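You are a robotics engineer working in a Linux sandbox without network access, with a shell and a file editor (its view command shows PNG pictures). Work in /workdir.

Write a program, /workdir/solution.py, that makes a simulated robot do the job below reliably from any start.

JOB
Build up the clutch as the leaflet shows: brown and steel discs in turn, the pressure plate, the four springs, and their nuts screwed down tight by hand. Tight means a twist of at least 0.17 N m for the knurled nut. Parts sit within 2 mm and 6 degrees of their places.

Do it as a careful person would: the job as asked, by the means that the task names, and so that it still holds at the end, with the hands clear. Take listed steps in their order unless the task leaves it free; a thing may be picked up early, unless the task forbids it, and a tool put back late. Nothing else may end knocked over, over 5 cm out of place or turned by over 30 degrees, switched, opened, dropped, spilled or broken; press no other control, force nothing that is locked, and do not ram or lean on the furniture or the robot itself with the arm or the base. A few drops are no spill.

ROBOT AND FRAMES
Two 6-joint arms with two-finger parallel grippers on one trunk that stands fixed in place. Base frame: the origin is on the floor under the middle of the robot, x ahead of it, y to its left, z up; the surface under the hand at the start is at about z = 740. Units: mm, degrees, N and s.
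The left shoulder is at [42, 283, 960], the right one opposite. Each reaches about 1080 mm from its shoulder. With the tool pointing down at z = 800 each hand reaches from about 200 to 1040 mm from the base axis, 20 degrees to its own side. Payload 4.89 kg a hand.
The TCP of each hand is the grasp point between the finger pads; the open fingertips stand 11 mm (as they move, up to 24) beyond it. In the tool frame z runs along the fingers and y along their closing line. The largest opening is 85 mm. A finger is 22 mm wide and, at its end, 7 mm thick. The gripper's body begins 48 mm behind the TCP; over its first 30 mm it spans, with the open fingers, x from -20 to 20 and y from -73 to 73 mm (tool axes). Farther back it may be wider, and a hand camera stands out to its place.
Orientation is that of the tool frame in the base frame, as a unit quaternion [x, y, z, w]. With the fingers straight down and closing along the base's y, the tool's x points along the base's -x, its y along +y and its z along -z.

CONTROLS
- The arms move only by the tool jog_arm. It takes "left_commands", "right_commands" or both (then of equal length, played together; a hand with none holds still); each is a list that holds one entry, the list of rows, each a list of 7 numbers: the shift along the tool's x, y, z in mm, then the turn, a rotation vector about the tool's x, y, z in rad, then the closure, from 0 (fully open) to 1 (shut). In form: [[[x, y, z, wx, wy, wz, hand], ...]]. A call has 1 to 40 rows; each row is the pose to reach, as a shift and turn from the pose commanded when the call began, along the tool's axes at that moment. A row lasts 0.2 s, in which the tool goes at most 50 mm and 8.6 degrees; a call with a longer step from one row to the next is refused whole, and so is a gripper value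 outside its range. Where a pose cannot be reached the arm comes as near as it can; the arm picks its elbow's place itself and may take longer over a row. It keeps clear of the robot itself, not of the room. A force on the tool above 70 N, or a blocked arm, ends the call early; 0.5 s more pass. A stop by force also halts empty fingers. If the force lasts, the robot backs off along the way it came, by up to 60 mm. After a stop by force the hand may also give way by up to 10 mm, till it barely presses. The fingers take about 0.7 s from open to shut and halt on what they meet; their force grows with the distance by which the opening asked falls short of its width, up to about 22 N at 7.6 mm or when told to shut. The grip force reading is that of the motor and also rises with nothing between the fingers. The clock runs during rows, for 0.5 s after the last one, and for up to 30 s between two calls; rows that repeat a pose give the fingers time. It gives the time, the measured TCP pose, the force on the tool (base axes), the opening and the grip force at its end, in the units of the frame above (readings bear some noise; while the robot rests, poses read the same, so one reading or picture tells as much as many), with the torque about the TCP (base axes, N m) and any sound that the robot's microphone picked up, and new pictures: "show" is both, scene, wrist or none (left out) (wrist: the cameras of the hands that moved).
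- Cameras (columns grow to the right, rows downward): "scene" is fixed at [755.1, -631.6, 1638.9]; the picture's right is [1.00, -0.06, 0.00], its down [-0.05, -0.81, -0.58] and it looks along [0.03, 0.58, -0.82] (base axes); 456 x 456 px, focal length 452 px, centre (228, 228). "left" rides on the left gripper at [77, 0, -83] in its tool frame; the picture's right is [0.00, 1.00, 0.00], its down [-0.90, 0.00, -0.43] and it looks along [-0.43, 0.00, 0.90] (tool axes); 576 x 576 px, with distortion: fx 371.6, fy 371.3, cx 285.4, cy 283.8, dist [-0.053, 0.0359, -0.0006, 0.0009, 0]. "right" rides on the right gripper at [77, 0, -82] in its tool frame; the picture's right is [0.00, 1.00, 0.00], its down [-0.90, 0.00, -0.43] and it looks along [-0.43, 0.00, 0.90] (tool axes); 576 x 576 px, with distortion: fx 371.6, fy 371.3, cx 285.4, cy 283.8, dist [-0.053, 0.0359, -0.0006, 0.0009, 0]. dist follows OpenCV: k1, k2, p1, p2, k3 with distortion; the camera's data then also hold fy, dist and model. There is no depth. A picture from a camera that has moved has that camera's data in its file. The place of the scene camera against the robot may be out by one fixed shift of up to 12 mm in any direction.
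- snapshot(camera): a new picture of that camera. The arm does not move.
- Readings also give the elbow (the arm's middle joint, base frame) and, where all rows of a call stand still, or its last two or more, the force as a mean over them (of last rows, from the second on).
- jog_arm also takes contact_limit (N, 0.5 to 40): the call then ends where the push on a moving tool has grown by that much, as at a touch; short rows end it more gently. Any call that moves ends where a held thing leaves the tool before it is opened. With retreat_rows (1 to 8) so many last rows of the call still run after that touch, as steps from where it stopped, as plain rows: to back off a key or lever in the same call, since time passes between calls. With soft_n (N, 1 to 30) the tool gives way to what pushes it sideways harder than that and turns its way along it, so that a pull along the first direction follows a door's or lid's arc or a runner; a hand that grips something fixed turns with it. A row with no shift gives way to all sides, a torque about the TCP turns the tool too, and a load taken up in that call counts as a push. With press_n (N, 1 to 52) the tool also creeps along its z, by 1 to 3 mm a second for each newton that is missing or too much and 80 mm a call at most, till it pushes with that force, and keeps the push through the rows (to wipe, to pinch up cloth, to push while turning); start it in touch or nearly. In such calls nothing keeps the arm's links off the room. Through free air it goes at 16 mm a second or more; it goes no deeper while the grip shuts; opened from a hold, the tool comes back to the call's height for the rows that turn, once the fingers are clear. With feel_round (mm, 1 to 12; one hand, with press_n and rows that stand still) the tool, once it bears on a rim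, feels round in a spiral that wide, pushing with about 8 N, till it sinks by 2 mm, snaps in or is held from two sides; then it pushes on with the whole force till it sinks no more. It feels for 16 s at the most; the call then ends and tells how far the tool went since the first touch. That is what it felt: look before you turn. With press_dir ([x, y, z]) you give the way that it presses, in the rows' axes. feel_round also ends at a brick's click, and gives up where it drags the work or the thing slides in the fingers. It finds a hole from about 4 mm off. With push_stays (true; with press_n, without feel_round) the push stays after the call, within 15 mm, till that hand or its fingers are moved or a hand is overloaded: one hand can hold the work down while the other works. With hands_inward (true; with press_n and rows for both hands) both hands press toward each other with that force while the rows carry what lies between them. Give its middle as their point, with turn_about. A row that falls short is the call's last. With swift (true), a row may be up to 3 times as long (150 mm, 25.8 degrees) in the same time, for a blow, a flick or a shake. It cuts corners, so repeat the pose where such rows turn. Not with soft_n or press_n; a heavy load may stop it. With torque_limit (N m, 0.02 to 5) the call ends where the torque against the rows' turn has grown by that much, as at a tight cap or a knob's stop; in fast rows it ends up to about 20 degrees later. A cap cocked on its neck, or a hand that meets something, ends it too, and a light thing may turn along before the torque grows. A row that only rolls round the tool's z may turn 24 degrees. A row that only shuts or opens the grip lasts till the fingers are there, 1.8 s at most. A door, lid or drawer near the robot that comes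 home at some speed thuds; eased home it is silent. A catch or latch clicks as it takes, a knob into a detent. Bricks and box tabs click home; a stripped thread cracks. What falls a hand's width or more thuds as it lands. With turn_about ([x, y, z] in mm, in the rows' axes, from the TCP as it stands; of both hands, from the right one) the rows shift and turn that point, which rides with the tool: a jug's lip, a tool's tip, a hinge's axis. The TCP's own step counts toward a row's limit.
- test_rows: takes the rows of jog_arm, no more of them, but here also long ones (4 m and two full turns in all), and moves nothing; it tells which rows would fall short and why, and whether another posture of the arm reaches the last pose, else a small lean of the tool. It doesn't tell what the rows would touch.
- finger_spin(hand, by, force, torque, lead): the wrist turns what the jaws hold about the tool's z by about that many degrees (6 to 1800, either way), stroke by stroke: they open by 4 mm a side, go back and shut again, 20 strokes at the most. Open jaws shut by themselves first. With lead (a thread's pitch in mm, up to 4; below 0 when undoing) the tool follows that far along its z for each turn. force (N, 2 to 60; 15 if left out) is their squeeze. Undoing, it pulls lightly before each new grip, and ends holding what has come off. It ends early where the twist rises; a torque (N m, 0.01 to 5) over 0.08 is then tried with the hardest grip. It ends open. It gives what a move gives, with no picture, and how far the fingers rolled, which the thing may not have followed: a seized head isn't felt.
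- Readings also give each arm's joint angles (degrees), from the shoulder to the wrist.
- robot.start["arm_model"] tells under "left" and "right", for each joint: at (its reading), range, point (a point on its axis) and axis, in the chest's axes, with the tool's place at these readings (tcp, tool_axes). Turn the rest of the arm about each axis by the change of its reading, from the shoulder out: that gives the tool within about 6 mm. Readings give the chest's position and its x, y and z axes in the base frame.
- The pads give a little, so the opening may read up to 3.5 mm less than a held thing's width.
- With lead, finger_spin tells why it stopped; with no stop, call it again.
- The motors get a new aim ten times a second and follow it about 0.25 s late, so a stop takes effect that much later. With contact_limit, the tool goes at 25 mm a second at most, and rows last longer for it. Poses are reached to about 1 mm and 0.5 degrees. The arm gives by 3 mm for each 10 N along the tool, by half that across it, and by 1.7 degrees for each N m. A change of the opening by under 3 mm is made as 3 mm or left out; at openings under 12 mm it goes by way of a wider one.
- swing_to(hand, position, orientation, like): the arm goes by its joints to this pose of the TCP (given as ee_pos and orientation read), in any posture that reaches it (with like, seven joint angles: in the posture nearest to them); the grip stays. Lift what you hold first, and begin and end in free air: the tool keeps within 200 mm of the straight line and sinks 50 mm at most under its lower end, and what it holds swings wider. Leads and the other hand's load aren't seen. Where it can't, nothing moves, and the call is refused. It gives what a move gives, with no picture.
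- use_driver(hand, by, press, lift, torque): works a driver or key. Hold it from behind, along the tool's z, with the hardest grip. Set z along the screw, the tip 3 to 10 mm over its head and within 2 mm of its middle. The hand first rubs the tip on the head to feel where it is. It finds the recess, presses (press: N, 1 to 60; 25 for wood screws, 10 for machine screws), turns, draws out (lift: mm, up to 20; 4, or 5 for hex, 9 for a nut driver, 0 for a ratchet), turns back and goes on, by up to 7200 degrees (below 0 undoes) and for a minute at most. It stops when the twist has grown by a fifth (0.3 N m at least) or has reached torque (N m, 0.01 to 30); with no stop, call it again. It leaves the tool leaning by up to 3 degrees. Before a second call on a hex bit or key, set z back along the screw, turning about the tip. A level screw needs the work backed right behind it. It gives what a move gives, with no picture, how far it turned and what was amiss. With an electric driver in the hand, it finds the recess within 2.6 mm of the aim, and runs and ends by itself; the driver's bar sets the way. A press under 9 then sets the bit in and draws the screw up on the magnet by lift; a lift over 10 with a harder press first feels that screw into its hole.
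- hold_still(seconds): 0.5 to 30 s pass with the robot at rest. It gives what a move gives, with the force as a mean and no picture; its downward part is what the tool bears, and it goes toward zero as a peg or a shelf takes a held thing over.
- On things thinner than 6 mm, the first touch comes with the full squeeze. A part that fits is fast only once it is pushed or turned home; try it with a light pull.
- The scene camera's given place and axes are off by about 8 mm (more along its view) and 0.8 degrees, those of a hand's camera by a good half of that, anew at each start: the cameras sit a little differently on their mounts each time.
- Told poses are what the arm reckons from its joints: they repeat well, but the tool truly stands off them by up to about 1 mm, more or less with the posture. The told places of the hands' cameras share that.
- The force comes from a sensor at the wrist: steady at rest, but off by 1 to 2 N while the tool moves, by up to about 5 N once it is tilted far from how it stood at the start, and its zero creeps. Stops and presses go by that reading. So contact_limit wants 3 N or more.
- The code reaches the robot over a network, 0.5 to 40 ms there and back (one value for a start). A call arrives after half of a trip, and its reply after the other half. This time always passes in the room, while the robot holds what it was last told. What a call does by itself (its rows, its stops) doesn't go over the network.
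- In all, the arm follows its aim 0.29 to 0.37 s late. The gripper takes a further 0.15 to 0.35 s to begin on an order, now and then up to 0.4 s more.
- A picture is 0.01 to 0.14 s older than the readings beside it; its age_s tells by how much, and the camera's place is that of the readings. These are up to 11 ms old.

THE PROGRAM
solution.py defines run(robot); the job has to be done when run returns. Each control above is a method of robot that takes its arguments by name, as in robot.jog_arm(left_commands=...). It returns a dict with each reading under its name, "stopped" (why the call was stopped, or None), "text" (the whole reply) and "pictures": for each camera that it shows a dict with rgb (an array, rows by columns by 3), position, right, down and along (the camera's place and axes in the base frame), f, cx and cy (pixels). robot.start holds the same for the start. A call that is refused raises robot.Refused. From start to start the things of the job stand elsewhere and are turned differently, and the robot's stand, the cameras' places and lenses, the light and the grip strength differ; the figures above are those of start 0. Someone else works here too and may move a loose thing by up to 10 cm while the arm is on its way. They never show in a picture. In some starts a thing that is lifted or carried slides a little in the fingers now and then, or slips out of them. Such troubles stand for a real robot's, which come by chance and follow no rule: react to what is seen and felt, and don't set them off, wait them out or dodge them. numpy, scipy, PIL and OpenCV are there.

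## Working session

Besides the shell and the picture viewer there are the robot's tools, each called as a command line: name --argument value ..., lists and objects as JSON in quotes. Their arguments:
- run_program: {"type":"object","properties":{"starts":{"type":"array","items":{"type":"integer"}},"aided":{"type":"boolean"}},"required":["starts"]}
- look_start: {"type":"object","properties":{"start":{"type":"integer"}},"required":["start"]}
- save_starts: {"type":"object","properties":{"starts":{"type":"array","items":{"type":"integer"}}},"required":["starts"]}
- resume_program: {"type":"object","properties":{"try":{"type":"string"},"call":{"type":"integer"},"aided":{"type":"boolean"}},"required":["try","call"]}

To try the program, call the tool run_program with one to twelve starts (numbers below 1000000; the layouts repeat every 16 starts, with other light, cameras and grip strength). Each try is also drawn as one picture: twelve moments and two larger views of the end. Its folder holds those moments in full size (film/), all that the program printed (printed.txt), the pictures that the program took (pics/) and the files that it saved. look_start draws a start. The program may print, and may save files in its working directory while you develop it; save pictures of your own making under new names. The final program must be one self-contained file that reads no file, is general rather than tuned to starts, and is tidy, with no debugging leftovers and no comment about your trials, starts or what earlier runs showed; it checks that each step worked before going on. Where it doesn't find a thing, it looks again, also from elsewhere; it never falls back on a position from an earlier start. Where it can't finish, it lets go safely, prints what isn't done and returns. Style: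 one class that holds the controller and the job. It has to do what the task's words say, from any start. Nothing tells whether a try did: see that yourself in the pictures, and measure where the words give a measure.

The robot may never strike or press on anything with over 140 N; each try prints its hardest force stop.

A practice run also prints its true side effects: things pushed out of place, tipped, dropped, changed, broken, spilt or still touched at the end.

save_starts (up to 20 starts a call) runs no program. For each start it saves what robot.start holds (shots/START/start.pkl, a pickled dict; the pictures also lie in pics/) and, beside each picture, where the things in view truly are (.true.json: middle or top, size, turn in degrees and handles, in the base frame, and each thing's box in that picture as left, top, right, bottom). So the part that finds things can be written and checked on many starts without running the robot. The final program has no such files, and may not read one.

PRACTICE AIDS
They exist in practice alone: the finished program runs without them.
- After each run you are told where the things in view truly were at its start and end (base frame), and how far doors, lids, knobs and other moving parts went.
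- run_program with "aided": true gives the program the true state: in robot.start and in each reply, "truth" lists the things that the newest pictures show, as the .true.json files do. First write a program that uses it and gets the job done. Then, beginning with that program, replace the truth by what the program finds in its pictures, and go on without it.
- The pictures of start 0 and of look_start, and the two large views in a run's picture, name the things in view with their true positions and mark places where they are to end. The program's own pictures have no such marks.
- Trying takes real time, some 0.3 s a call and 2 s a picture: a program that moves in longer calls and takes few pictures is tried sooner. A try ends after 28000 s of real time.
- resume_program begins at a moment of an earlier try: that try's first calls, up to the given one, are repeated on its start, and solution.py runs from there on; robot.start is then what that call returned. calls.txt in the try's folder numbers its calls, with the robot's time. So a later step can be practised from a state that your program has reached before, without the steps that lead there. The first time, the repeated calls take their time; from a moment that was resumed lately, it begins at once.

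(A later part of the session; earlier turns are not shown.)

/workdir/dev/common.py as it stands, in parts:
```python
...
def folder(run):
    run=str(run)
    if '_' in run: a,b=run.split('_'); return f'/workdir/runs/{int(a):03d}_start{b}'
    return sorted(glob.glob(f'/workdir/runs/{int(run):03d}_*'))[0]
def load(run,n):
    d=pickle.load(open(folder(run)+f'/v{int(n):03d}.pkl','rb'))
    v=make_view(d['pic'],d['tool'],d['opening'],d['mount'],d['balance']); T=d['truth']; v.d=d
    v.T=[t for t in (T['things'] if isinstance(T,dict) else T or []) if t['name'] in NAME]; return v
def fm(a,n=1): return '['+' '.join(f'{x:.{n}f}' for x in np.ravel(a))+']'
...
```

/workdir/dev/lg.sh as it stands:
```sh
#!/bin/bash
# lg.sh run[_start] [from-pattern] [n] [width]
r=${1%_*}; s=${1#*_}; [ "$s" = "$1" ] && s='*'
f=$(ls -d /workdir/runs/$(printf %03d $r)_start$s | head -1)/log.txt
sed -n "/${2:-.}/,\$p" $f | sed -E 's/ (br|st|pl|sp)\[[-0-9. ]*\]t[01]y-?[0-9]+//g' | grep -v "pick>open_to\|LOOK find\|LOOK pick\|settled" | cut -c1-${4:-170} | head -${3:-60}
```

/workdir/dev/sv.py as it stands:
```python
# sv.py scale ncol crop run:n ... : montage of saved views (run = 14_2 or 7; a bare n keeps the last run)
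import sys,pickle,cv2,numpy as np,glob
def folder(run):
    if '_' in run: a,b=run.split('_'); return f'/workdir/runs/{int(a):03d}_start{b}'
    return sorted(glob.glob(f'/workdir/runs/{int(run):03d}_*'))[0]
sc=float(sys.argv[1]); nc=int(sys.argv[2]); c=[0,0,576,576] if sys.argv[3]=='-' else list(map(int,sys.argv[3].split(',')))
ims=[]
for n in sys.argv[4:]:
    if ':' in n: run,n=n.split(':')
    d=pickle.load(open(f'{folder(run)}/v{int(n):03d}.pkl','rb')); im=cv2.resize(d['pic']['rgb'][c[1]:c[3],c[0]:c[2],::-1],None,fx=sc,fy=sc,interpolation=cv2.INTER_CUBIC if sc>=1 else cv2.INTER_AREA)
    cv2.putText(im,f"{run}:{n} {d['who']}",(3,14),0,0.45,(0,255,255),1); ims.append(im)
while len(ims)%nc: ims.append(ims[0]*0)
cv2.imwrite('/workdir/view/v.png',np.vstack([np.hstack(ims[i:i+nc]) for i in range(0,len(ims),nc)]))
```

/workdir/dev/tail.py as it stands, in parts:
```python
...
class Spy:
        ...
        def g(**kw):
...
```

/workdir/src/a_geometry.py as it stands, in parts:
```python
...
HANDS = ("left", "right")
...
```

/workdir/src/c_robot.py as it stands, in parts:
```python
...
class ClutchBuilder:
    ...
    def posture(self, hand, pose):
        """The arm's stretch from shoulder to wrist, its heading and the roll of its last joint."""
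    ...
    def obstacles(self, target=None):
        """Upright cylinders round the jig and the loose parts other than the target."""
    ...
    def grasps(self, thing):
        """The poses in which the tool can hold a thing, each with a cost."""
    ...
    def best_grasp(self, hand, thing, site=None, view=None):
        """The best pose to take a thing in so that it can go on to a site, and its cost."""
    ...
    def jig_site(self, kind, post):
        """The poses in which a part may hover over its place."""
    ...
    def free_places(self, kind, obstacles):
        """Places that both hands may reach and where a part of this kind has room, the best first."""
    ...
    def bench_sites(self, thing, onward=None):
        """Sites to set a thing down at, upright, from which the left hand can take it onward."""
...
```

run_program --starts '[1,2,3,5,9,13]' --aided true

```text
start 1: the program ran to its end; ended at 1584 s after 505 calls; force stops 0; side effects: none; picture: runs/015_start1/film.png
truly, at the start (base frame, mm): lined friction disc middle [758.0, 247.0, 754.0], turned -82.0 degrees; plain steel disc middle [758.0, 425.0, 753.0], turned -70.0 degrees; lined friction disc middle [942.0, -150.0, 754.0], turned -100.0 degrees; plain steel disc middle [936.0, 247.0, 753.0], turned -86.0 degrees; lined friction disc middle [936.0, 425.0, 754.0], turned -73.0 degrees; pressure plate middle [969.0, -369.0, 755.0], turned 11.0 degrees; coil spring middle [755.0, -101.0, 754.0], turned -112.0 degrees; coil spring middle [714.0, -129.0, 754.0], turned -90.0 degrees; coil spring middle [817.0, -206.0, 754.0], turned 44.0 degrees; coil spring middle [842.0, -337.0, 754.0], turned 60.0 degrees; knurled nut middle [665.0, -102.0, 746.0],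 turned -163.0 degrees; knurled nut middle [781.0, -161.0, 746.0], turned -3.0 degrees; knurled nut middle [683.0, -319.0, 746.0], turned -159.0 degrees; knurled nut middle [766.0, -340.0, 746.0], turned -160.0 degrees
truly, at the end (base frame, mm): lined friction disc middle [880.0, 50.0, 793.0], turned -90.0 degrees; lined friction disc middle [880.0, 50.0, 798.0], turned -60.0 degrees; lined friction disc middle [880.0, 49.0, 788.0], turned -60.0 degrees; pressure plate middle [880.0, 50.0, 815.0], turned 90.0 degrees; coil spring middle [906.0, 25.0, 824.0], turned -117.0 degrees; coil spring middle [904.0, 73.0, 824.0], turned -67.0 degrees; coil spring middle [856.0, 25.0, 824.0], turned 82.0 degrees; coil spring middle [855.0, 75.0, 824.0], turned 92.0 degrees; knurled nut middle [905.0, 74.0, 844.0], turned -142.0 degrees; knurled nut middle [905.0, 25.0, 844.0], turned 39.0 degrees; knurled nut middle [855.0, 25.0, 844.0], turned -111.0 degrees; knurled nut middle [855.0, 74.0, 844.0], turned -113.0 degrees
The clutch is built up.

start 2: the program ran to its end; ended at 1447 s after 457 calls; force stops 0; side effects: none; picture: runs/015_start2/film.png
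truly, at the start (base frame, mm): lined friction disc middle [708.0, 297.0, 754.0], turned -82.0 degrees; plain steel disc middle [680.0, 481.0, 752.0], turned -70.0 degrees; lined friction disc middle [883.0, -103.0, 754.0], turned -102.0 degrees; plain steel disc middle [886.0, 297.0, 753.0], turned -86.0 degrees; lined friction disc middle [886.0, 475.0, 754.0], turned -73.0 degrees; pressure plate middle [875.0, -420.0, 755.0], turned 119.0 degrees; coil spring middle [710.0, 90.0, 754.0], turned -102.0 degrees; coil spring middle [629.0, -21.0, 754.0], turned -142.0 degrees; coil spring middle [708.0, -78.0, 754.0], turned 37.0 degrees; coil spring middle [809.0, -257.0, 754.0], turned -126.0 degrees; knurled nut middle [737.0, -174.0, 746.0], turned 65.0 degrees; knurled nut middle [637.0, -205.0, 746.0], turned -14.0 degrees; knurled nut middle [661.0, -159.0, 746.0], turned -96.0 degrees; knurled nut middle [750.0, -231.0, 746.0], turned 16.0 degrees
truly, at the end (base frame, mm): lined friction disc middle [830.0, 100.0, 793.0], turned -90.0 degrees; plain steel disc middle [830.0, 100.0, 796.0], turned -60.0 degrees; lined friction disc middle [830.0, 100.0, 798.0], turned 0.0 degrees; lined friction disc middle [830.0, 100.0, 788.0], turned -90.0 degrees; pressure plate middle [830.0, 100.0, 815.0], turned 180.0 degrees; coil spring middle [805.0, 75.0, 824.0], turned -133.0 degrees; coil spring middle [855.0, 125.0, 824.0], turned 57.0 degrees; coil spring middle [806.0, 125.0, 824.0], turned -75.0 degrees; knurled nut middle [855.0, 75.0, 844.0], turned 101.0 degrees; knurled nut middle [855.0, 125.0, 844.0], turned -18.0 degrees; knurled nut middle [805.0, 75.0, 844.0], turned -70.0 degrees; knurled nut middle [805.0, 125.0, 844.0], turned 57.0 degrees
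The clutch is built up.

start 3: the program ran to its end; ended at 1493 s after 497 calls; force stops 0; side effects: none; picture: runs/015_start3/film.png
truly, at the start (base frame, mm): lined friction disc middle [708.0, 247.0, 754.0], turned -82.0 degrees; plain steel disc middle [708.0, 425.0, 753.0], turned -70.0 degrees; lined friction disc middle [886.0, -147.0, 754.0], turned -101.0 degrees; plain steel disc middle [886.0, 247.0, 753.0], turned -86.0 degrees; lined friction disc middle [925.0, 463.0, 750.0], turned -69.0 degrees; pressure plate middle [885.0, -384.0, 755.0], turned -22.0 degrees; coil spring middle [632.0, -62.0, 754.0], turned -137.0 degrees; coil spring middle [627.0, -139.0, 754.0], turned 70.0 degrees; coil spring middle [715.0, -214.0, 754.0], turned 53.0 degrees; coil spring middle [733.0, -412.0, 754.0], turned 123.0 degrees; knurled nut middle [705.0, -152.0, 746.0], turned -80.0 degrees; knurled nut middle [605.0, -190.0, 746.0], turned 105.0 degrees; knurled nut middle [748.0, -323.0, 746.0], turned -37.0 degrees; knurled nut middle [619.0, -373.0, 746.0], turned -119.0 degrees
truly, at the end (base frame, mm): lined friction disc middle [830.0, 50.0, 793.0], turned -90.0 degrees; lined friction disc middle [830.0, 50.0, 798.0], turned -60.0 degrees; plain steel disc middle [830.0, 49.0, 790.0], turned 0.0 degrees; lined friction disc middle [830.0, 49.0, 788.0], turned -90.0 degrees; pressure plate middle [830.0, 50.0, 815.0], turned -1.0 degrees; coil spring middle [854.0, 25.0, 824.0], turned -123.0 degrees; coil spring middle [855.0, 74.0, 824.0], turned 89.0 degrees; coil spring middle [805.0, 25.0, 824.0], turned 59.0 degrees; coil spring middle [806.0, 75.0, 824.0], turned 171.0 degrees; knurled nut middle [855.0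, 25.0, 844.0], turned -36.0 degrees; knurled nut middle [855.0, 74.0, 844.0], turned 129.0 degrees; knurled nut middle [805.0, 74.0, 844.0], turned 13.0 degrees; knurled nut middle [805.0, 25.0, 844.0], turned -64.0 degrees
The clutch is built up.

start 5: the program ran to its end; ended at 1572 s after 507 calls; force stops 0; side effects: none; picture: runs/015_start5/film.png
truly, at the start (base frame, mm): lined friction disc middle [758.0, 247.0, 754.0], turned -82.0 degrees; plain steel disc middle [758.0, 425.0, 753.0], turned -70.0 degrees; lined friction disc middle [936.0, -147.0, 754.0], turned -101.0 degrees; plain steel disc middle [936.0, 247.0, 753.0], turned -86.0 degrees; lined friction disc middle [936.0, 425.0, 754.0], turned -73.0 degrees; pressure plate middle [933.0, -377.0, 755.0], turned -177.0 degrees; coil spring middle [658.0, -47.0, 754.0], turned 135.0 degrees; coil spring middle [789.0, -190.0, 754.0], turned 87.0 degrees; coil spring middle [772.0, -280.0, 754.0], turned 56.0 degrees; coil spring middle [775.0, -396.0, 754.0], turned -138.0 degrees; knurled nut middle [772.0, -100.0, 746.0], turned -137.0 degrees; knurled nut middle [740.0, -163.0, 746.0], turned 148.0 degrees; knurled nut middle [672.0, -307.0, 746.0], turned 118.0 degrees; knurled nut middle [707.0, -397.0, 746.0], turned 92.0 degrees
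truly, at the end (base frame, mm): lined friction disc middle [880.0, 50.0, 793.0], turned -90.0 degrees; plain steel disc middle [880.0, 50.0, 796.0], turned -150.0 degrees; lined friction disc middle [880.0, 50.0, 798.0], turned -60.0 degrees; lined friction disc middle [880.0, 50.0, 788.0], turned -90.0 degrees; pressure plate middle [879.0, 50.0, 815.0], turned -180.0 degrees; coil spring middle [904.0, 26.0, 824.0], turned 149.0 degrees; coil spring middle [904.0, 75.0, 824.0], turned 111.0 degrees; coil spring middle [855.0, 25.0, 824.0], turned 98.0 degrees; coil spring middle [855.0, 74.0, 824.0], turned -107.0 degrees; knurled nut middle [905.0, 74.0, 844.0], turned -114.0 degrees; knurled nut middle [905.0, 25.0, 844.0], turned -171.0 degrees; knurled nut middle [855.0, 25.0, 844.0], turned 148.0 degrees; knurled nut middle [855.0, 74.0, 844.0], turned 144.0 degrees
The clutch is built up.

start 9: the program ran to its end; ended at 481 s after 248 calls; force stops 0; side effects: none; picture: runs/015_start9/film.png
truly, at the start (base frame, mm): lined friction disc middle [758.0, 297.0, 754.0], turned -82.0 degrees; plain steel disc middle [758.0, 475.0, 753.0], turned -70.0 degrees; lined friction disc middle [965.0, -94.0, 753.0], turned -99.0 degrees; plain steel disc middle [936.0, 297.0, 753.0], turned -86.0 degrees; lined friction disc middle [945.0, 477.0, 754.0], turned -75.0 degrees; pressure plate middle [989.0, -299.0, 755.0], turned -60.0 degrees; coil spring middle [802.0, 5.0, 754.0], turned 121.0 degrees; coil spring middle [821.0, -139.0, 754.0], turned -81.0 degrees; coil spring middle [781.0, -96.0, 754.0], turned 42.0 degrees; coil spring middle [773.0, -173.0, 754.0], turned 102.0 degrees; knurled nut middle [676.0, 9.0, 746.0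], turned 80.0 degrees; knurled nut middle [733.0, -186.0, 746.0], turned -8.0 degrees; knurled nut middle [736.0, -276.0, 746.0], turned 52.0 degrees; knurled nut middle [663.0, -321.0, 746.0], turned 54.0 degrees
truly, at the end (base frame, mm): lined friction disc middle [880.0, 100.0, 793.0], turned -90.0 degrees; plain steel disc middle [880.0, 100.0, 796.0], turned -150.0 degrees; lined friction disc middle [965.0, -94.0, 753.0], turned -99.0 degrees; lined friction disc middle [880.0, 99.0, 788.0], turned -90.0 degrees; pressure plate middle [989.0, -299.0, 755.0], turned -60.0 degrees; coil spring middle [802.0, 5.0, 754.0], turned 121.0 degrees; coil spring middle [821.0, -139.0, 754.0], turned -81.0 degrees; coil spring middle [781.0, -96.0, 754.0], turned 42.0 degrees; coil spring middle [773.0, -173.0, 754.0], turned 102.0 degrees; knurled nut middle [676.0, 9.0, 746.0], turned 80.0 degrees; knurled nut middle [733.0, -186.0, 746.0], turned -8.0 degrees; knurled nut middle [736.0, -276.0, 746.0], turned 52.0 degrees; knurled nut middle [663.0, -321.0, 746.0], turned 54.0 degrees
Stopped: a brown disc could not be put in its place. Not done: lay brown disc (disc 5), lay the pressure plate, set spring 1, set spring 2, set spring 3, set spring 4, start nut 1, tighten nut 1, start nut 2, tighten nut 2, start nut 3, tighten nut 3, start nut 4, tighten nut 4.

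start 13: the program ran to its end; ended at 528 s after 268 calls; force stops 0; side effects: none; picture: runs/015_start13/film.png
truly, at the start (base frame, mm): lined friction disc middle [758.0, 247.0, 754.0], turned -82.0 degrees; plain steel disc middle [758.0, 425.0, 753.0], turned -70.0 degrees; lined friction disc middle [936.0, -147.0, 754.0], turned -101.0 degrees; plain steel disc middle [936.0, 247.0, 753.0], turned -86.0 degrees; lined friction disc middle [1011.0, 425.0, 749.0], turned -73.0 degrees; pressure plate middle [968.0, -324.0, 755.0], turned -73.0 degrees; coil spring middle [684.0, 41.0, 754.0], turned -42.0 degrees; coil spring middle [727.0, -176.0, 754.0], turned 6.0 degrees; coil spring middle [823.0, -115.0, 754.0], turned 81.0 degrees; coil spring middle [819.0, -248.0, 754.0], turned -104.0 degrees; knurled nut middle [759.0, -58.0, 746.0], turned -26.0 degrees; knurled nut middle [709.0, -50.0, 746.0], turned -94.0 degrees; knurled nut middle [680.0, -210.0, 746.0], turned -158.0 degrees; knurled nut middle [817.0, -331.0, 746.0], turned 93.0 degrees
truly, at the end (base frame, mm): lined friction disc middle [880.0, 49.0, 788.0], turned -90.0 degrees; plain steel disc middle [880.0, 49.0, 796.0], turned -150.0 degrees; lined friction disc middle [880.0, 50.0, 793.0], turned -60.0 degrees; lined friction disc middle [1011.0, 425.0, 749.0], turned -73.0 degrees; pressure plate middle [968.0, -324.0, 755.0], turned -73.0 degrees; coil spring middle [684.0, 41.0, 754.0], turned -42.0 degrees; coil spring middle [727.0, -176.0, 754.0], turned 6.0 degrees; coil spring middle [823.0, -115.0, 754.0], turned 81.0 degrees; coil spring middle [819.0, -248.0, 754.0], turned -104.0 degrees; knurled nut middle [759.0, -58.0, 746.0],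 turned -26.0 degrees; knurled nut middle [709.0, -50.0, 746.0], turned -94.0 degrees; knurled nut middle [680.0, -210.0, 746.0], turned -158.0 degrees; knurled nut middle [817.0, -331.0, 746.0], turned 93.0 degrees
Stopped: a brown disc could not be put in its place. Not done: lay brown disc (disc 5), lay the pressure plate, set spring 1, set spring 2, set spring 3, set spring 4, start nut 1, tighten nut 1, start nut 2, tighten nut 2, start nut 3, tighten nut 3, start nut 4, tighten nut 4.
```

```bash
cd /workdir; for s in 9 13; do echo == $s; grep -n "MARK" runs/015_start$s/log.txt | tail -2; awk '/MARK/{n++} n>=5' runs/015_start$s/log.txt | cut -c1-150 | head -24; done; for s in 1 2 3 5; do echo == $s; grep -c "" runs/015_start$s/log.txt; grep "FALSE\|LOST\|recover\|wipe\|survey\|None\|heard\|left the" runs/015_start$s/log.txt | cut -c1-150 | tr '\n' ';'; echo; done
```

```text
== 9
116:== MARK 97 mount_part brown
224:== MARK 248 end
== MARK 97 mount_part brown
>> 97 relay brown[966 -94 751]t9 
<< FALSE 97 relay
>> 97 survey  
100 LOOK look_from r 
102 LOOK look_from r 
105 LOOK look_from l 
107 LOOK look_from l 
>> 107 relay brown[964 -94 750]t9 
<< FALSE 107 relay
>> 107 survey  
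110 LOOK look_from r 
112 LOOK look_from r 
115 LOOK look_from l 
117 LOOK look_from l 
>> 117 relay brown[964 -94 751]t9 
<< FALSE 117 relay
>> 117 survey  
120 LOOK look_from r 
122 LOOK look_from r 
125 LOOK look_from l 
127 LOOK look_from l 
>> 127 relay brown[964 -95 750]t9 
<< FALSE 127 relay
== 13
130:== MARK 116 mount_part brown
239:== MARK 268 end
== MARK 116 mount_part brown
>> 116 relay brown[1010 424 748]t6 
<< FALSE 116 relay
>> 116 survey  
118 survey>look_from>open_to r 3  t210 [556.7 -517.7 1082.8] F [-0.3 0.0 -0.2] M [0.01 -0.03 -0.02] op 84.7 0.0 
120 LOOK look_from r 
122 LOOK look_from r 
125 LOOK look_from l 
127 LOOK look_from l 
>> 127 relay brown[1009 425 748]t6 
<< FALSE 127 relay
>> 127 survey  
130 LOOK look_from r 
132 LOOK look_from r 
135 LOOK look_from l 
137 LOOK look_from l 
>> 137 relay brown[1010 424 748]t6 
<< FALSE 137 relay
>> 137 survey  
140 LOOK look_from r 
142 LOOK look_from r 
145 LOOK look_from l 
147 LOOK look_from l 
>> 147 relay brown[1010 425 748]t6 
== 1
578
>> 0 survey  ;<< FALSE 129 pick;
== 2
519
>> 0 survey  ;
== 3
573
>> 0 survey  ;<< FALSE 146 pick;
== 5
586
>> 0 survey  ;34 carry>haul>move l 21  t67 [879.8 113.2 849.1] F [0.4 -0.4 0.7] M [0.07 0.04 0.00] op 0.0 35.3 stopped in row 21 (left hand): the held thing left th;<< FALSE 34 carry;>> 34 recover ;37 recover>look_from>open_to l 3  t73 [879.4 113.2 899.0] F [-0.1 0.4 0.2] M [-0.05 0.00 -0.01] op 85.2 0.1 ;<< FALSE 41 flat_part_sits;
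```

View /workdir/runs/015_start1/film.png

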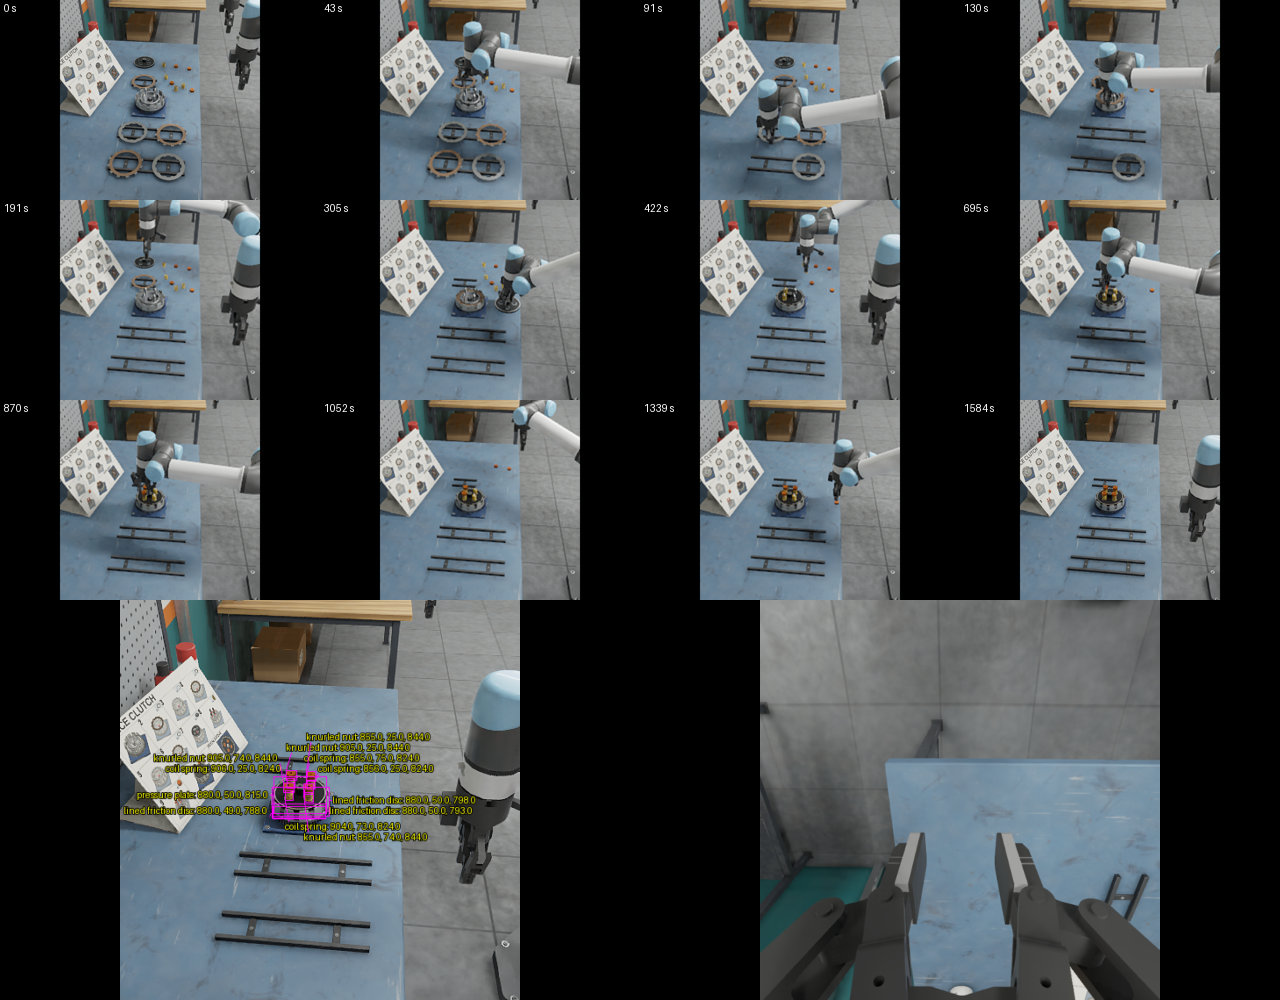

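```bash
cd /workdir; cat > dev/off.py <<'EOF'
exec(open('/workdir/dev/common.py').read())
exec(open('/workdir/src/c_robot.py').read())
def builder(run,n):
    f=folder(run); i=int(f.split('start')[1])%16
    b=ClutchBuilder(SimpleNamespace(start=pickle.load(open(f'/workdir/shots/{i}/start.pkl','rb'))))
    b.__dict__.update(pickle.load(open(f'{f}/state_{n:03d}.pkl','rb'))); return b
EOF
cat > dev/t_plan.py <<'EOF'
exec(open('/workdir/dev/off.py').read())
for run,n in (('15_9',97),('15_13',116)):
    b=builder(run,n); th=[t for t in b.things if t.kind=='brown'][0]; site=b.jig_site('brown',(0,0))
    for h in HANDS:
        t0=time.time(); c,g=b.best_grasp(h,th); print(run,h,f'{c:.1f}',None if g is None else fm(g[:3,3],0),'min stretch',min(b.posture(h,g)[0] for g,_ in b.grasps(th)).round(),f'{time.time()-t0:.1f}s')
    t0=time.time(); print('direct',b.best_grasp('left',th,site)[0],f'{time.time()-t0:.1f}s')
    print([fm(p,0) for p in b.free_places('brown',b.obstacles(th))])
    for s in b.bench_sites(th,site): print(fm(s.seats[0][:3,3],0),[round(b.best_grasp(h,th,s)[0],1) for h in HANDS],end='; ')
    print(f'{time.time()-t0:.1f}s')
EOF
python dev/t_plan.py; dev/lg.sh 15_5 "MARK 22" 32 190; dev/lg.sh 15_1 ">> 11[0-9] relay" 32 170;  dev/lg.sh 15_3 ">> 13[5-9] pick" 12 170
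```

```text
15_9 left inf None min stretch 881.0 0.0s
15_9 right inf None min stretch 830.0 0.0s
direct inf 0.0s
['[688 128 739]', '[680 152 739]', '[704 112 739]', '[704 144 739]', '[680 176 739]', '[704 168 739]', '[688 208 739]', '[704 192 739]', '[704 224 739]', '[680 -96 739]', '[680 104 739]', '[720 208 739]', '[758 296 752]', '[936 296 752]', '[758 474 752]', '[945 477 752]']
[688 128 739] [inf, inf]; [680 152 739] [inf, inf]; [704 112 739] [inf, inf]; [704 144 739] [inf, inf]; [680 176 739] [inf, inf]; [704 168 739] [inf, inf]; [688 208 739] [inf, inf]; [704 192 739] [inf, inf]; [704 224 739] [inf, inf]; [680 -96 739] [inf, inf]; [680 104 739] [inf, inf]; [720 208 739] [inf, inf]; [758 296 752] [inf, inf]; [936 296 752] [inf, inf]; [758 474 752] [inf, inf]; [945 477 752] [inf, inf]; 1.5s
15_13 left inf None min stretch 810.0 0.0s
15_13 right inf None min stretch 1124.0 0.0s
direct inf 0.0s
['[688 -344 740]', '[704 -320 740]', '[696 296 740]', '[720 -304 740]', '[672 -360 740]', '[680 -320 740]', '[736 -288 740]', '[936 -147 753]', '[758 247 753]', '[758 424 752]', '[936 247 752]']
[696 296 740] [inf, inf]; [680 -320 740] [inf, inf]; [758 247 753] [inf, inf]; [758 424 752] [inf, inf]; [936 247 752] [inf, inf]; 0.7s
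== MARK 22 mount_part brown
>> 22 pick left brown[935 425 753]t0 
24 LOOK look_from l 
30 f>pick>move l 8 {'contact_limit': 5} t58 [917.4 484.7 774.7] F [0.0 -0.2 1.7] M [0.02 -0.02 0.00] op 36.4 0.1 stopped in row 8 (left hand): the force on the tool changed 
32 f>pick>move l 5  t62 [917.6 484.9 819.7] F [-0.1 -0.2 -0.6] M [0.05 -0.02 -0.01] op 19.6 43.8 
>> 32 carry 
33 LOOK in_hand l 
   in_hand brown  0.90 change [0.1 -1.0 0.2] [0.1 0.0 0.1] est-true [-0.1 -0.2 0.7] tilt 0.3/0 yaw 0.1
34 carry>haul>move l 21  t67 [879.8 113.2 849.1] F [0.4 -0.4 0.7] M [0.07 0.04 0.00] op 0.0 35.3 stopped in row 21 (left hand): the held thing left the tool;
<< FALSE 34 carry
>> 34 recover 
>> 34 empty_hand 
35 empty_hand>let_go>open_to l 3  t69 [879.7 113.2 849.1] F [0.6 -0.3 0.5] M [0.04 0.08 0.00] op 32.8 0.0 
36 empty_hand>let_go>move l 5  t70 [879.4 113.2 899.0] F [0.3 0.5 0.3] M [-0.06 0.05 -0.01] op 32.8 0.0 
37 recover>look_from>open_to l 3  t73 [879.4 113.2 899.0] F [-0.1 0.4 0.2] M [-0.05 0.00 -0.01] op 85.2 0.1 
39 LOOK look_from l
>> 39 flat_part_sits brown
41 LOOK look_from l
   basket brown 46.3 [-0.5 14.1 70.3] t1.5 y1.2
<< FALSE 41 flat_part_sits
>> 41 pick left brown[880 64 810]t2 
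46 f>pick>move l 8 {'contact_limit': 5} t86 [878.4 126.1 831.3] F [0.2 0.2 0.5] M [-0.03 0.02 0.00] op 36.4 0.1 
48 f>pick>move l 5  t89 [878.2 126.2 876.1] F [-0.3 0.3 -0.1] M [-0.01 -0.06 -0.02] op 19.2 43.3 
>> 48 carry 
49 LOOK in_hand l br[-0.1 13.4 116.0]t2y1
   in_hand brown  0.79 change [0.3 -1.0 0.6] [0.3 0.1 -0.0] est-true [-0.3 -0.3 0.4] tilt 1.2/2 yaw 0.2
50 carry>haul>move l 8  t91 [880.6 113.3 845.7] F [-0.1 0.6 0.9] M [-0.05 0.00 0.00] op 19.2 44.0 
51 LOOK in_hand l
   in_hand brown  0.84 change [-0.0 -0.0 0.0] [0.0 -0.1 0.0] est-true [0.5 0.3 0.1] tilt 0.2/1 yaw -0.1
52 f>carry>move l 6 {'contact_limit': 6} t93 [880.3 113.6 830.7] F [0.3 0.2 0.0] M [-0.01 0.04 0.01] op 19.2 43.5 
53 LOOK in_hand l
   in_hand brown  0.82 change [-0.0 -0.0 0.7] [0.7 0.2 0.0] est-true [0.3 -0.4 -0.3] tilt 0.7/0 yaw -0.1
>> 112 relay brown[942 -152 751]t0 
>> 112 pick right brown[942 -152 751]t0 
115 LOOK look_from r 
118 f>pick>move r 8 {'contact_limit': 5} t197 [931.5 -212.4 771.5] F [-0.7 0.3 0.0] M [-0.02 -0.09 0.01] op 37.7 0.1 
120 f>pick>move r 5  t200 [930.9 -212.5 816.3] F [-0.6 0.8 -0.6] M [-0.14 -0.07 -0.01] op 19.2 37.9 
>> 120 put_down 
121 put_down>haul>move r 20  t205 [697.1 -36.2 781.2] F [-1.0 0.4 -0.3] M [-0.07 -0.13 0.00] op 19.2 37.5 
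122 f>put_down>move r 18 {'contact_limit': 3} t209 [697.0 -36.3 763.7] F [-1.0 0.7 0.0] M [-0.08 -0.17 0.00] op 19.2 38.0 stopped in row 15 (right hand): the force on the
123 put_down>let_go>open_to r 3  t210 [696.0 -36.2 763.8] F [-0.6 0.8 0.1] M [-0.10 -0.09 0.00] op 33.1 0.0 
124 put_down>let_go>move r 5  t212 [696.1 -36.5 814.0] F [-0.3 0.0 0.1] M [0.02 -0.05 -0.01] op 33.1 0.0 
>> 124 pick left brown[680 24 740]t0 
127 LOOK look_from l 
<< FALSE 129 pick
>> 129 pick left brown[679 25 740]t0 
130 find_again>look_from>open_to l 3  t226 [695.7 85.5 786.4] F [0.4 0.2 0.5] M [-0.02 0.06 0.01] op 85.2 0.1 
132 LOOK look_from l 
135 f>pick>move l 8 {'contact_limit': 5} t236 [716.9 159.4 762.4] F [0.5 0.1 0.9] M [0.01 0.08 0.01] op 36.5 0.5 stopped in row 8 (left hand): the force on the tool chang
137 f>pick>move l 5  t239 [717.0 159.4 808.1] F [0.4 0.2 -0.3] M [0.00 0.05 -0.02] op 19.7 37.9 
>> 137 carry 
138 LOOK in_hand l 
   in_hand brown  0.96 change [-0.2 -1.3 -0.2] [-0.3 -0.2 -0.1] est-true [0.2 -0.7 -0.1] tilt 0.5/0 yaw 0.4
139 carry>haul>move l 14  t243 [880.0 113.4 848.6] F [0.8 0.3 0.2] M [-0.01 0.12 0.02] op 19.7 37.7 
140 LOOK in_hand l
   in_hand brown  0.78 change [0.1 -0.1 -0.1] [0.0 -0.0 -0.1] est-true [-0.4 -0.4 0.0] tilt 0.2/1 yaw -0.4
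141 f>carry>move l 6 {'contact_limit': 6} t245 [880.1 113.0 834.2] F [0.3 0.4 -0.3] M [-0.03 0.05 0.01] op 19.7 38.3 
142 LOOK in_hand l
   in_hand brown  0.83 change [-0.0 -0.0 0.1] [0.0 -0.2 0.0] est-true [-0.4 0.3 -0.6] tilt 0.4/0 yaw 0.3
143 put_in>let_go>open_to l 3  t247 [880.1 113.0 834.3] F [0.4 0.4 0.1] M [-0.06 0.05 0.02] op 33.1 0.1 
144 put_in>let_go>move l 5  t248 [880.2 112.8 884.5] F [0.4 0.2 0.1] M [-0.02 0.06 -0.03] op 33.1 0.1 
>> 144 flat_part_sits brown
145 inspect>look_from>open_to l 3  t250 [880.2 112.8 884.4] F [0.4 0.4 0.2] M [-0.04 0.06 -0.03] op 85.2 0.1 
147 LOOK look_from l
```

```bash
cd /workdir; dev/lg.sh 15_3 ">> 14[0-3] pick" 7 170; dev/lg.sh 15_1 "MARK .* mount_part nut" 62 230 | grep -v "LOOK\|tighten>move" | sed -E 's/\{.by.: ([0-9]+).*0.27\}/by\1/; s/stopped in row [0-9]+ .*/STOP/'
```

```text
>> 140 pick right plate[886 -385 739]t0 
142 find_again>look_from>open_to r 3  t246 [562.7 -519.5 1082.3] F [-0.3 -0.1 0.3] M [0.03 -0.06 0.00] op 84.8 0.1 
144 LOOK look_from r 
<< FALSE 146 pick
>> 146 relay plate[885 -385 740]t0 
>> 146 pick right plate[885 -385 740]t0 
147 find_again>look_from>open_to r 3  t255 [885.3 -385.1 813.1] F [-0.4 -0.3 0.8] M [0.07 -0.08 -0.01] op 85.2 0.1 
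== MARK 304 mount_part nut 
>> 304 pick left nut[782 -161 740]t0 
310 f>pick>move l 10 {'contact_limit': 5} t564 [777.9 -159.1 766.3] F [1.0 0.0 0.6] M [0.02 0.16 -0.01] op 40.8 0.0 
312 f>pick>move l 5  t568 [777.5 -159.3 811.7] F [0.8 0.2 -0.1] M [-0.02 0.11 -0.04] op 24.0 38.0 
>> 312 carry 
   in_hand nut  0.85 change [-0.4 0.3 0.3] [-0.3 -0.6 0.0] est-true [0.0 -0.3 -0.8] tilt 0.7/0 yaw 3.0
314 carry>haul>move l 14  t571 [901.3 26.0 893.7] F [0.7 -0.2 0.1] M [0.02 0.10 0.00] op 24.0 37.9 
   in_hand nut  0.87 change [-0.0 0.0 0.0] [-0.0 -0.0 -0.0] est-true [1.1 -0.4 -0.8] tilt 0.5/0 yaw 2.8
316 f>carry>move l 6 {'contact_limit': 6} t573 [900.8 26.1 878.9] F [0.4 -0.1 0.7] M [0.02 0.07 0.00] op 24.0 38.1 
   in_hand nut  0.82 change [0.0 -0.0 0.0] [0.0 0.0 0.0] est-true [0.6 -0.3 -0.5] tilt 0.2/1 yaw 3.2
322 put_in>lower>move l 3 {'contact_limit': 5} t580 [900.8 26.2 875.1] F [0.7 -0.1 0.7] M [0.02 0.11 0.01] op 24.0 37.6 
323 put_in>lower>move l 6 {'contact_limit': 4} t581 [901.2 26.3 870.3] F [1.0 0.2 1.1] M [-0.02 0.01 0.00] op 23.5 37.9 STOP
324 f>mount_part>put_in l 4 {'press_n': 4} t583 [901.2 26.3 870.2] F [0.1 0.3 3.9] M [0.00 0.08 -0.02] op 23.5 37.5 
325 mount_part>put_in>spin l 0 by450 t614 [903.5 26.0 868.6] F [0.4 0.1 0.6] M [-0.01 0.08 -0.01] op 36.5 0.0  fingers rolled: 450.0 strokes: 4
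326 put_in>let_go>open_to l 3  t615 [903.5 26.0 868.5] F [0.2 0.2 0.5] M [-0.02 0.05 -0.02] op 36.5 0.1 
327 put_in>let_go>move l 5  t617 [902.6 25.7 918.8] F [0.7 0.5 -0.1] M [-0.07 0.10 -0.03] op 36.5 0.1 
>> 327 small_part_sits nut 
328 inspect>look_from>open_to l 3  t619 [902.6 25.6 918.7] F [0.6 0.4 0.0] M [-0.05 0.10 -0.03] op 85.2 0.1 
   post nut 102.6
== MARK 330 tighten 
331 f>tighten>open_to l 3  t625 [860.3 60.1 899.6] F [0.1 -0.1 0.9] M [0.03 0.03 0.01] op 36.5 0.0 
   post nut 103.0
335 f>tighten>spin l 0 by720 t695 [903.6 24.7 859.3] F [0.6 -0.1 0.5] M [0.00 0.09 -0.01] op 36.5 0.0  fingers rolled: 720.0 strokes: 8
   post nut 101.0
338 f>tighten>spin l 0 by720 t761 [903.4 25.1 863.5] F [0.6 -0.1 0.2] M [0.02 0.10 -0.02] op 35.5 0.2  fingers rolled: 720.0 strokes: 8
   post nut 98.7
342 f>tighten>spin l 0 by720 t789 [903.7 25.2 863.8] F [0.8 -0.4 0.0] M [0.05 0.13 0.01] op 35.5 0.0 the twist at the wrist rose to the torque asked for fingers rolled: 151.0 strokes
   post nut 98.4
345 f>tighten>spin l 0 by720 t804 [903.3 25.1 863.7] F [0.5 -0.4 0.0] M [0.05 0.08 0.00] op 35.5 0.0 the twist at the wrist rose to the torque asked for fingers rolled: 0.0 strokes: 
   post nut 98.4
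== MARK 348 mount_part nut 
>> 348 pick left nut[664 -102 740]t0 
349 find_again>look_from>open_to l 3  t809 [900.2 26.5 908.8] F [0.6 -0.5 -0.3] M [0.08 0.09 -0.02] op 84.7 0.0 
355 f>pick>move l 10 {'contact_limit': 5} t820 [663.3 -102.3 766.6] F [0.4 0.0 0.5] M [0.00 0.08 -0.01] op 40.3 0.0 
357 f>pick>move l 5  t823 [663.4 -102.3 811.6] F [0.2 0.1 -0.3] M [-0.01 0.05 0.00] op 23.5 38.0 
>> 357 carry 
   in_hand nut  0.83 change [-0.3 -0.0 0.1] [-0.2 -0.7 -0.0] est-true [1.1 -0.8 -0.1] tilt 0.7/0 yaw 13.0
359 carry>haul>move l 17  t828 [903.3 74.0 895.2] F [-0.1 -0.1 -0.1] M [0.01 0.01 0.00] op 23.5 37.7 
   in_hand nut  0.90 change [0.0 -0.0 -0.0] [0.0 0.2 -0.0] est-true [0.7 -0.4 -0.5] tilt 0.3/1 yaw 13.0
361 f>carry>move l 6 {'contact_limit': 6} t830 [902.9 75.2 878.4] F [0.3 -0.2 0.6] M [0.04 0.07 0.01] op 23.5 38.1 
   in_hand nut  0.88 change [-0.0 0.0 -0.0] [-0.0 -0.1 0.0] est-true [0.4 -0.1 -0.6] tilt 0.1/1 yaw 13.0
367 put_in>lower>move l 3 {'contact_limit': 5} t836 [903.7 74.4 874.5] F [0.1 -0.2 0.4] M [0.03 0.04 0.00] op 23.5 37.8 
```

```bash
cd /workdir; for s in 1 2 3 5; do echo == $s; grep "spin l\|post nut\|MARK.*tighten" runs/015_start$s/log.txt | sed -E 's/.*post nut /h/; s/== MARK.*/|/; s/.*(rose|nothing|short).*rolled: ([0-9]+).*/\1\2/; s/.*rolled: ([0-9]+).*/r\1/' | tr '\n' ' '; echo; done; grep -h "spin l" runs/015*/log.txt | sed -E 's/.* op [0-9.]+ [0-9.]+ //; s/[0-9.]+//g' | sort | uniq -c; python dev/sv.py 1 3 - 15_3:144 146 15_5:41; grep -A3 "rose" runs/015_start1/calls.txt | head
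```

```text
== 1
r450 h102.6 | h103.0 r720 h101.0 r720 h98.7 rose151 h98.4 rose0 h98.4 r450 h102.8 | h103.1 r720 h101.2 r720 h99.2 rose239 h98.6 rose0 h98.8 r450 h102.8 | h103.2 r720 h101.0 r720 h99.0 rose170 h98.8 rose0 h98.8 r450 h103.9 | h103.4 r720 h101.2 r720 h99.2 rose222 h98.8 rose18 h98.8 
== 2
r450 h102.8 | h103.4 r720 h101.0 r720 h99.1 rose229 h98.5 rose14 h98.5 r450 h102.8 | h103.0 r720 h100.9 r720 h99.0 rose227 h98.7 rose0 h98.9 r450 h103.1 | h103.1 r720 h101.3 r720 h99.3 rose227 h98.7 rose14 h98.7 r450 h103.2 | h103.1 r720 h100.7 r720 h99.0 rose227 h98.4 rose40 h98.3 
== 3
r450 h102.3 | h103.5 r720 h100.9 r720 h99.3 rose199 h98.7 rose0 h98.7 r450 h102.7 | h103.1 r720 h101.3 r720 h99.4 rose239 h98.8 rose0 h98.7 r450 h102.9 | h102.8 r720 h100.7 r720 h99.1 rose103 h98.8 rose0 h98.8 r450 h103.6 | h103.0 r720 h101.1 r720 h99.2 rose242 h98.7 rose8 h98.6 
== 5
r450 h103.0 | h103.2 r690 h100.9 r720 h98.8 rose156 h98.6 rose0 h98.7 r450 h103.2 | h103.2 r720 h101.2 r720 h99.2 rose221 h98.3 rose18 h98.7 r450 h102.9 | h103.1 r720 h101.1 r720 h99.0 rose195 h98.7 rose7 h98.7 r450 h103.8 | h103.5 r720 h101.4 r720 h99.2 rose247 h98.8 rose0 h98.9 
     48  fingers rolled:  strokes: 
     32 the twist at the wrist rose to the torque asked for fingers rolled:  strokes: 
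```

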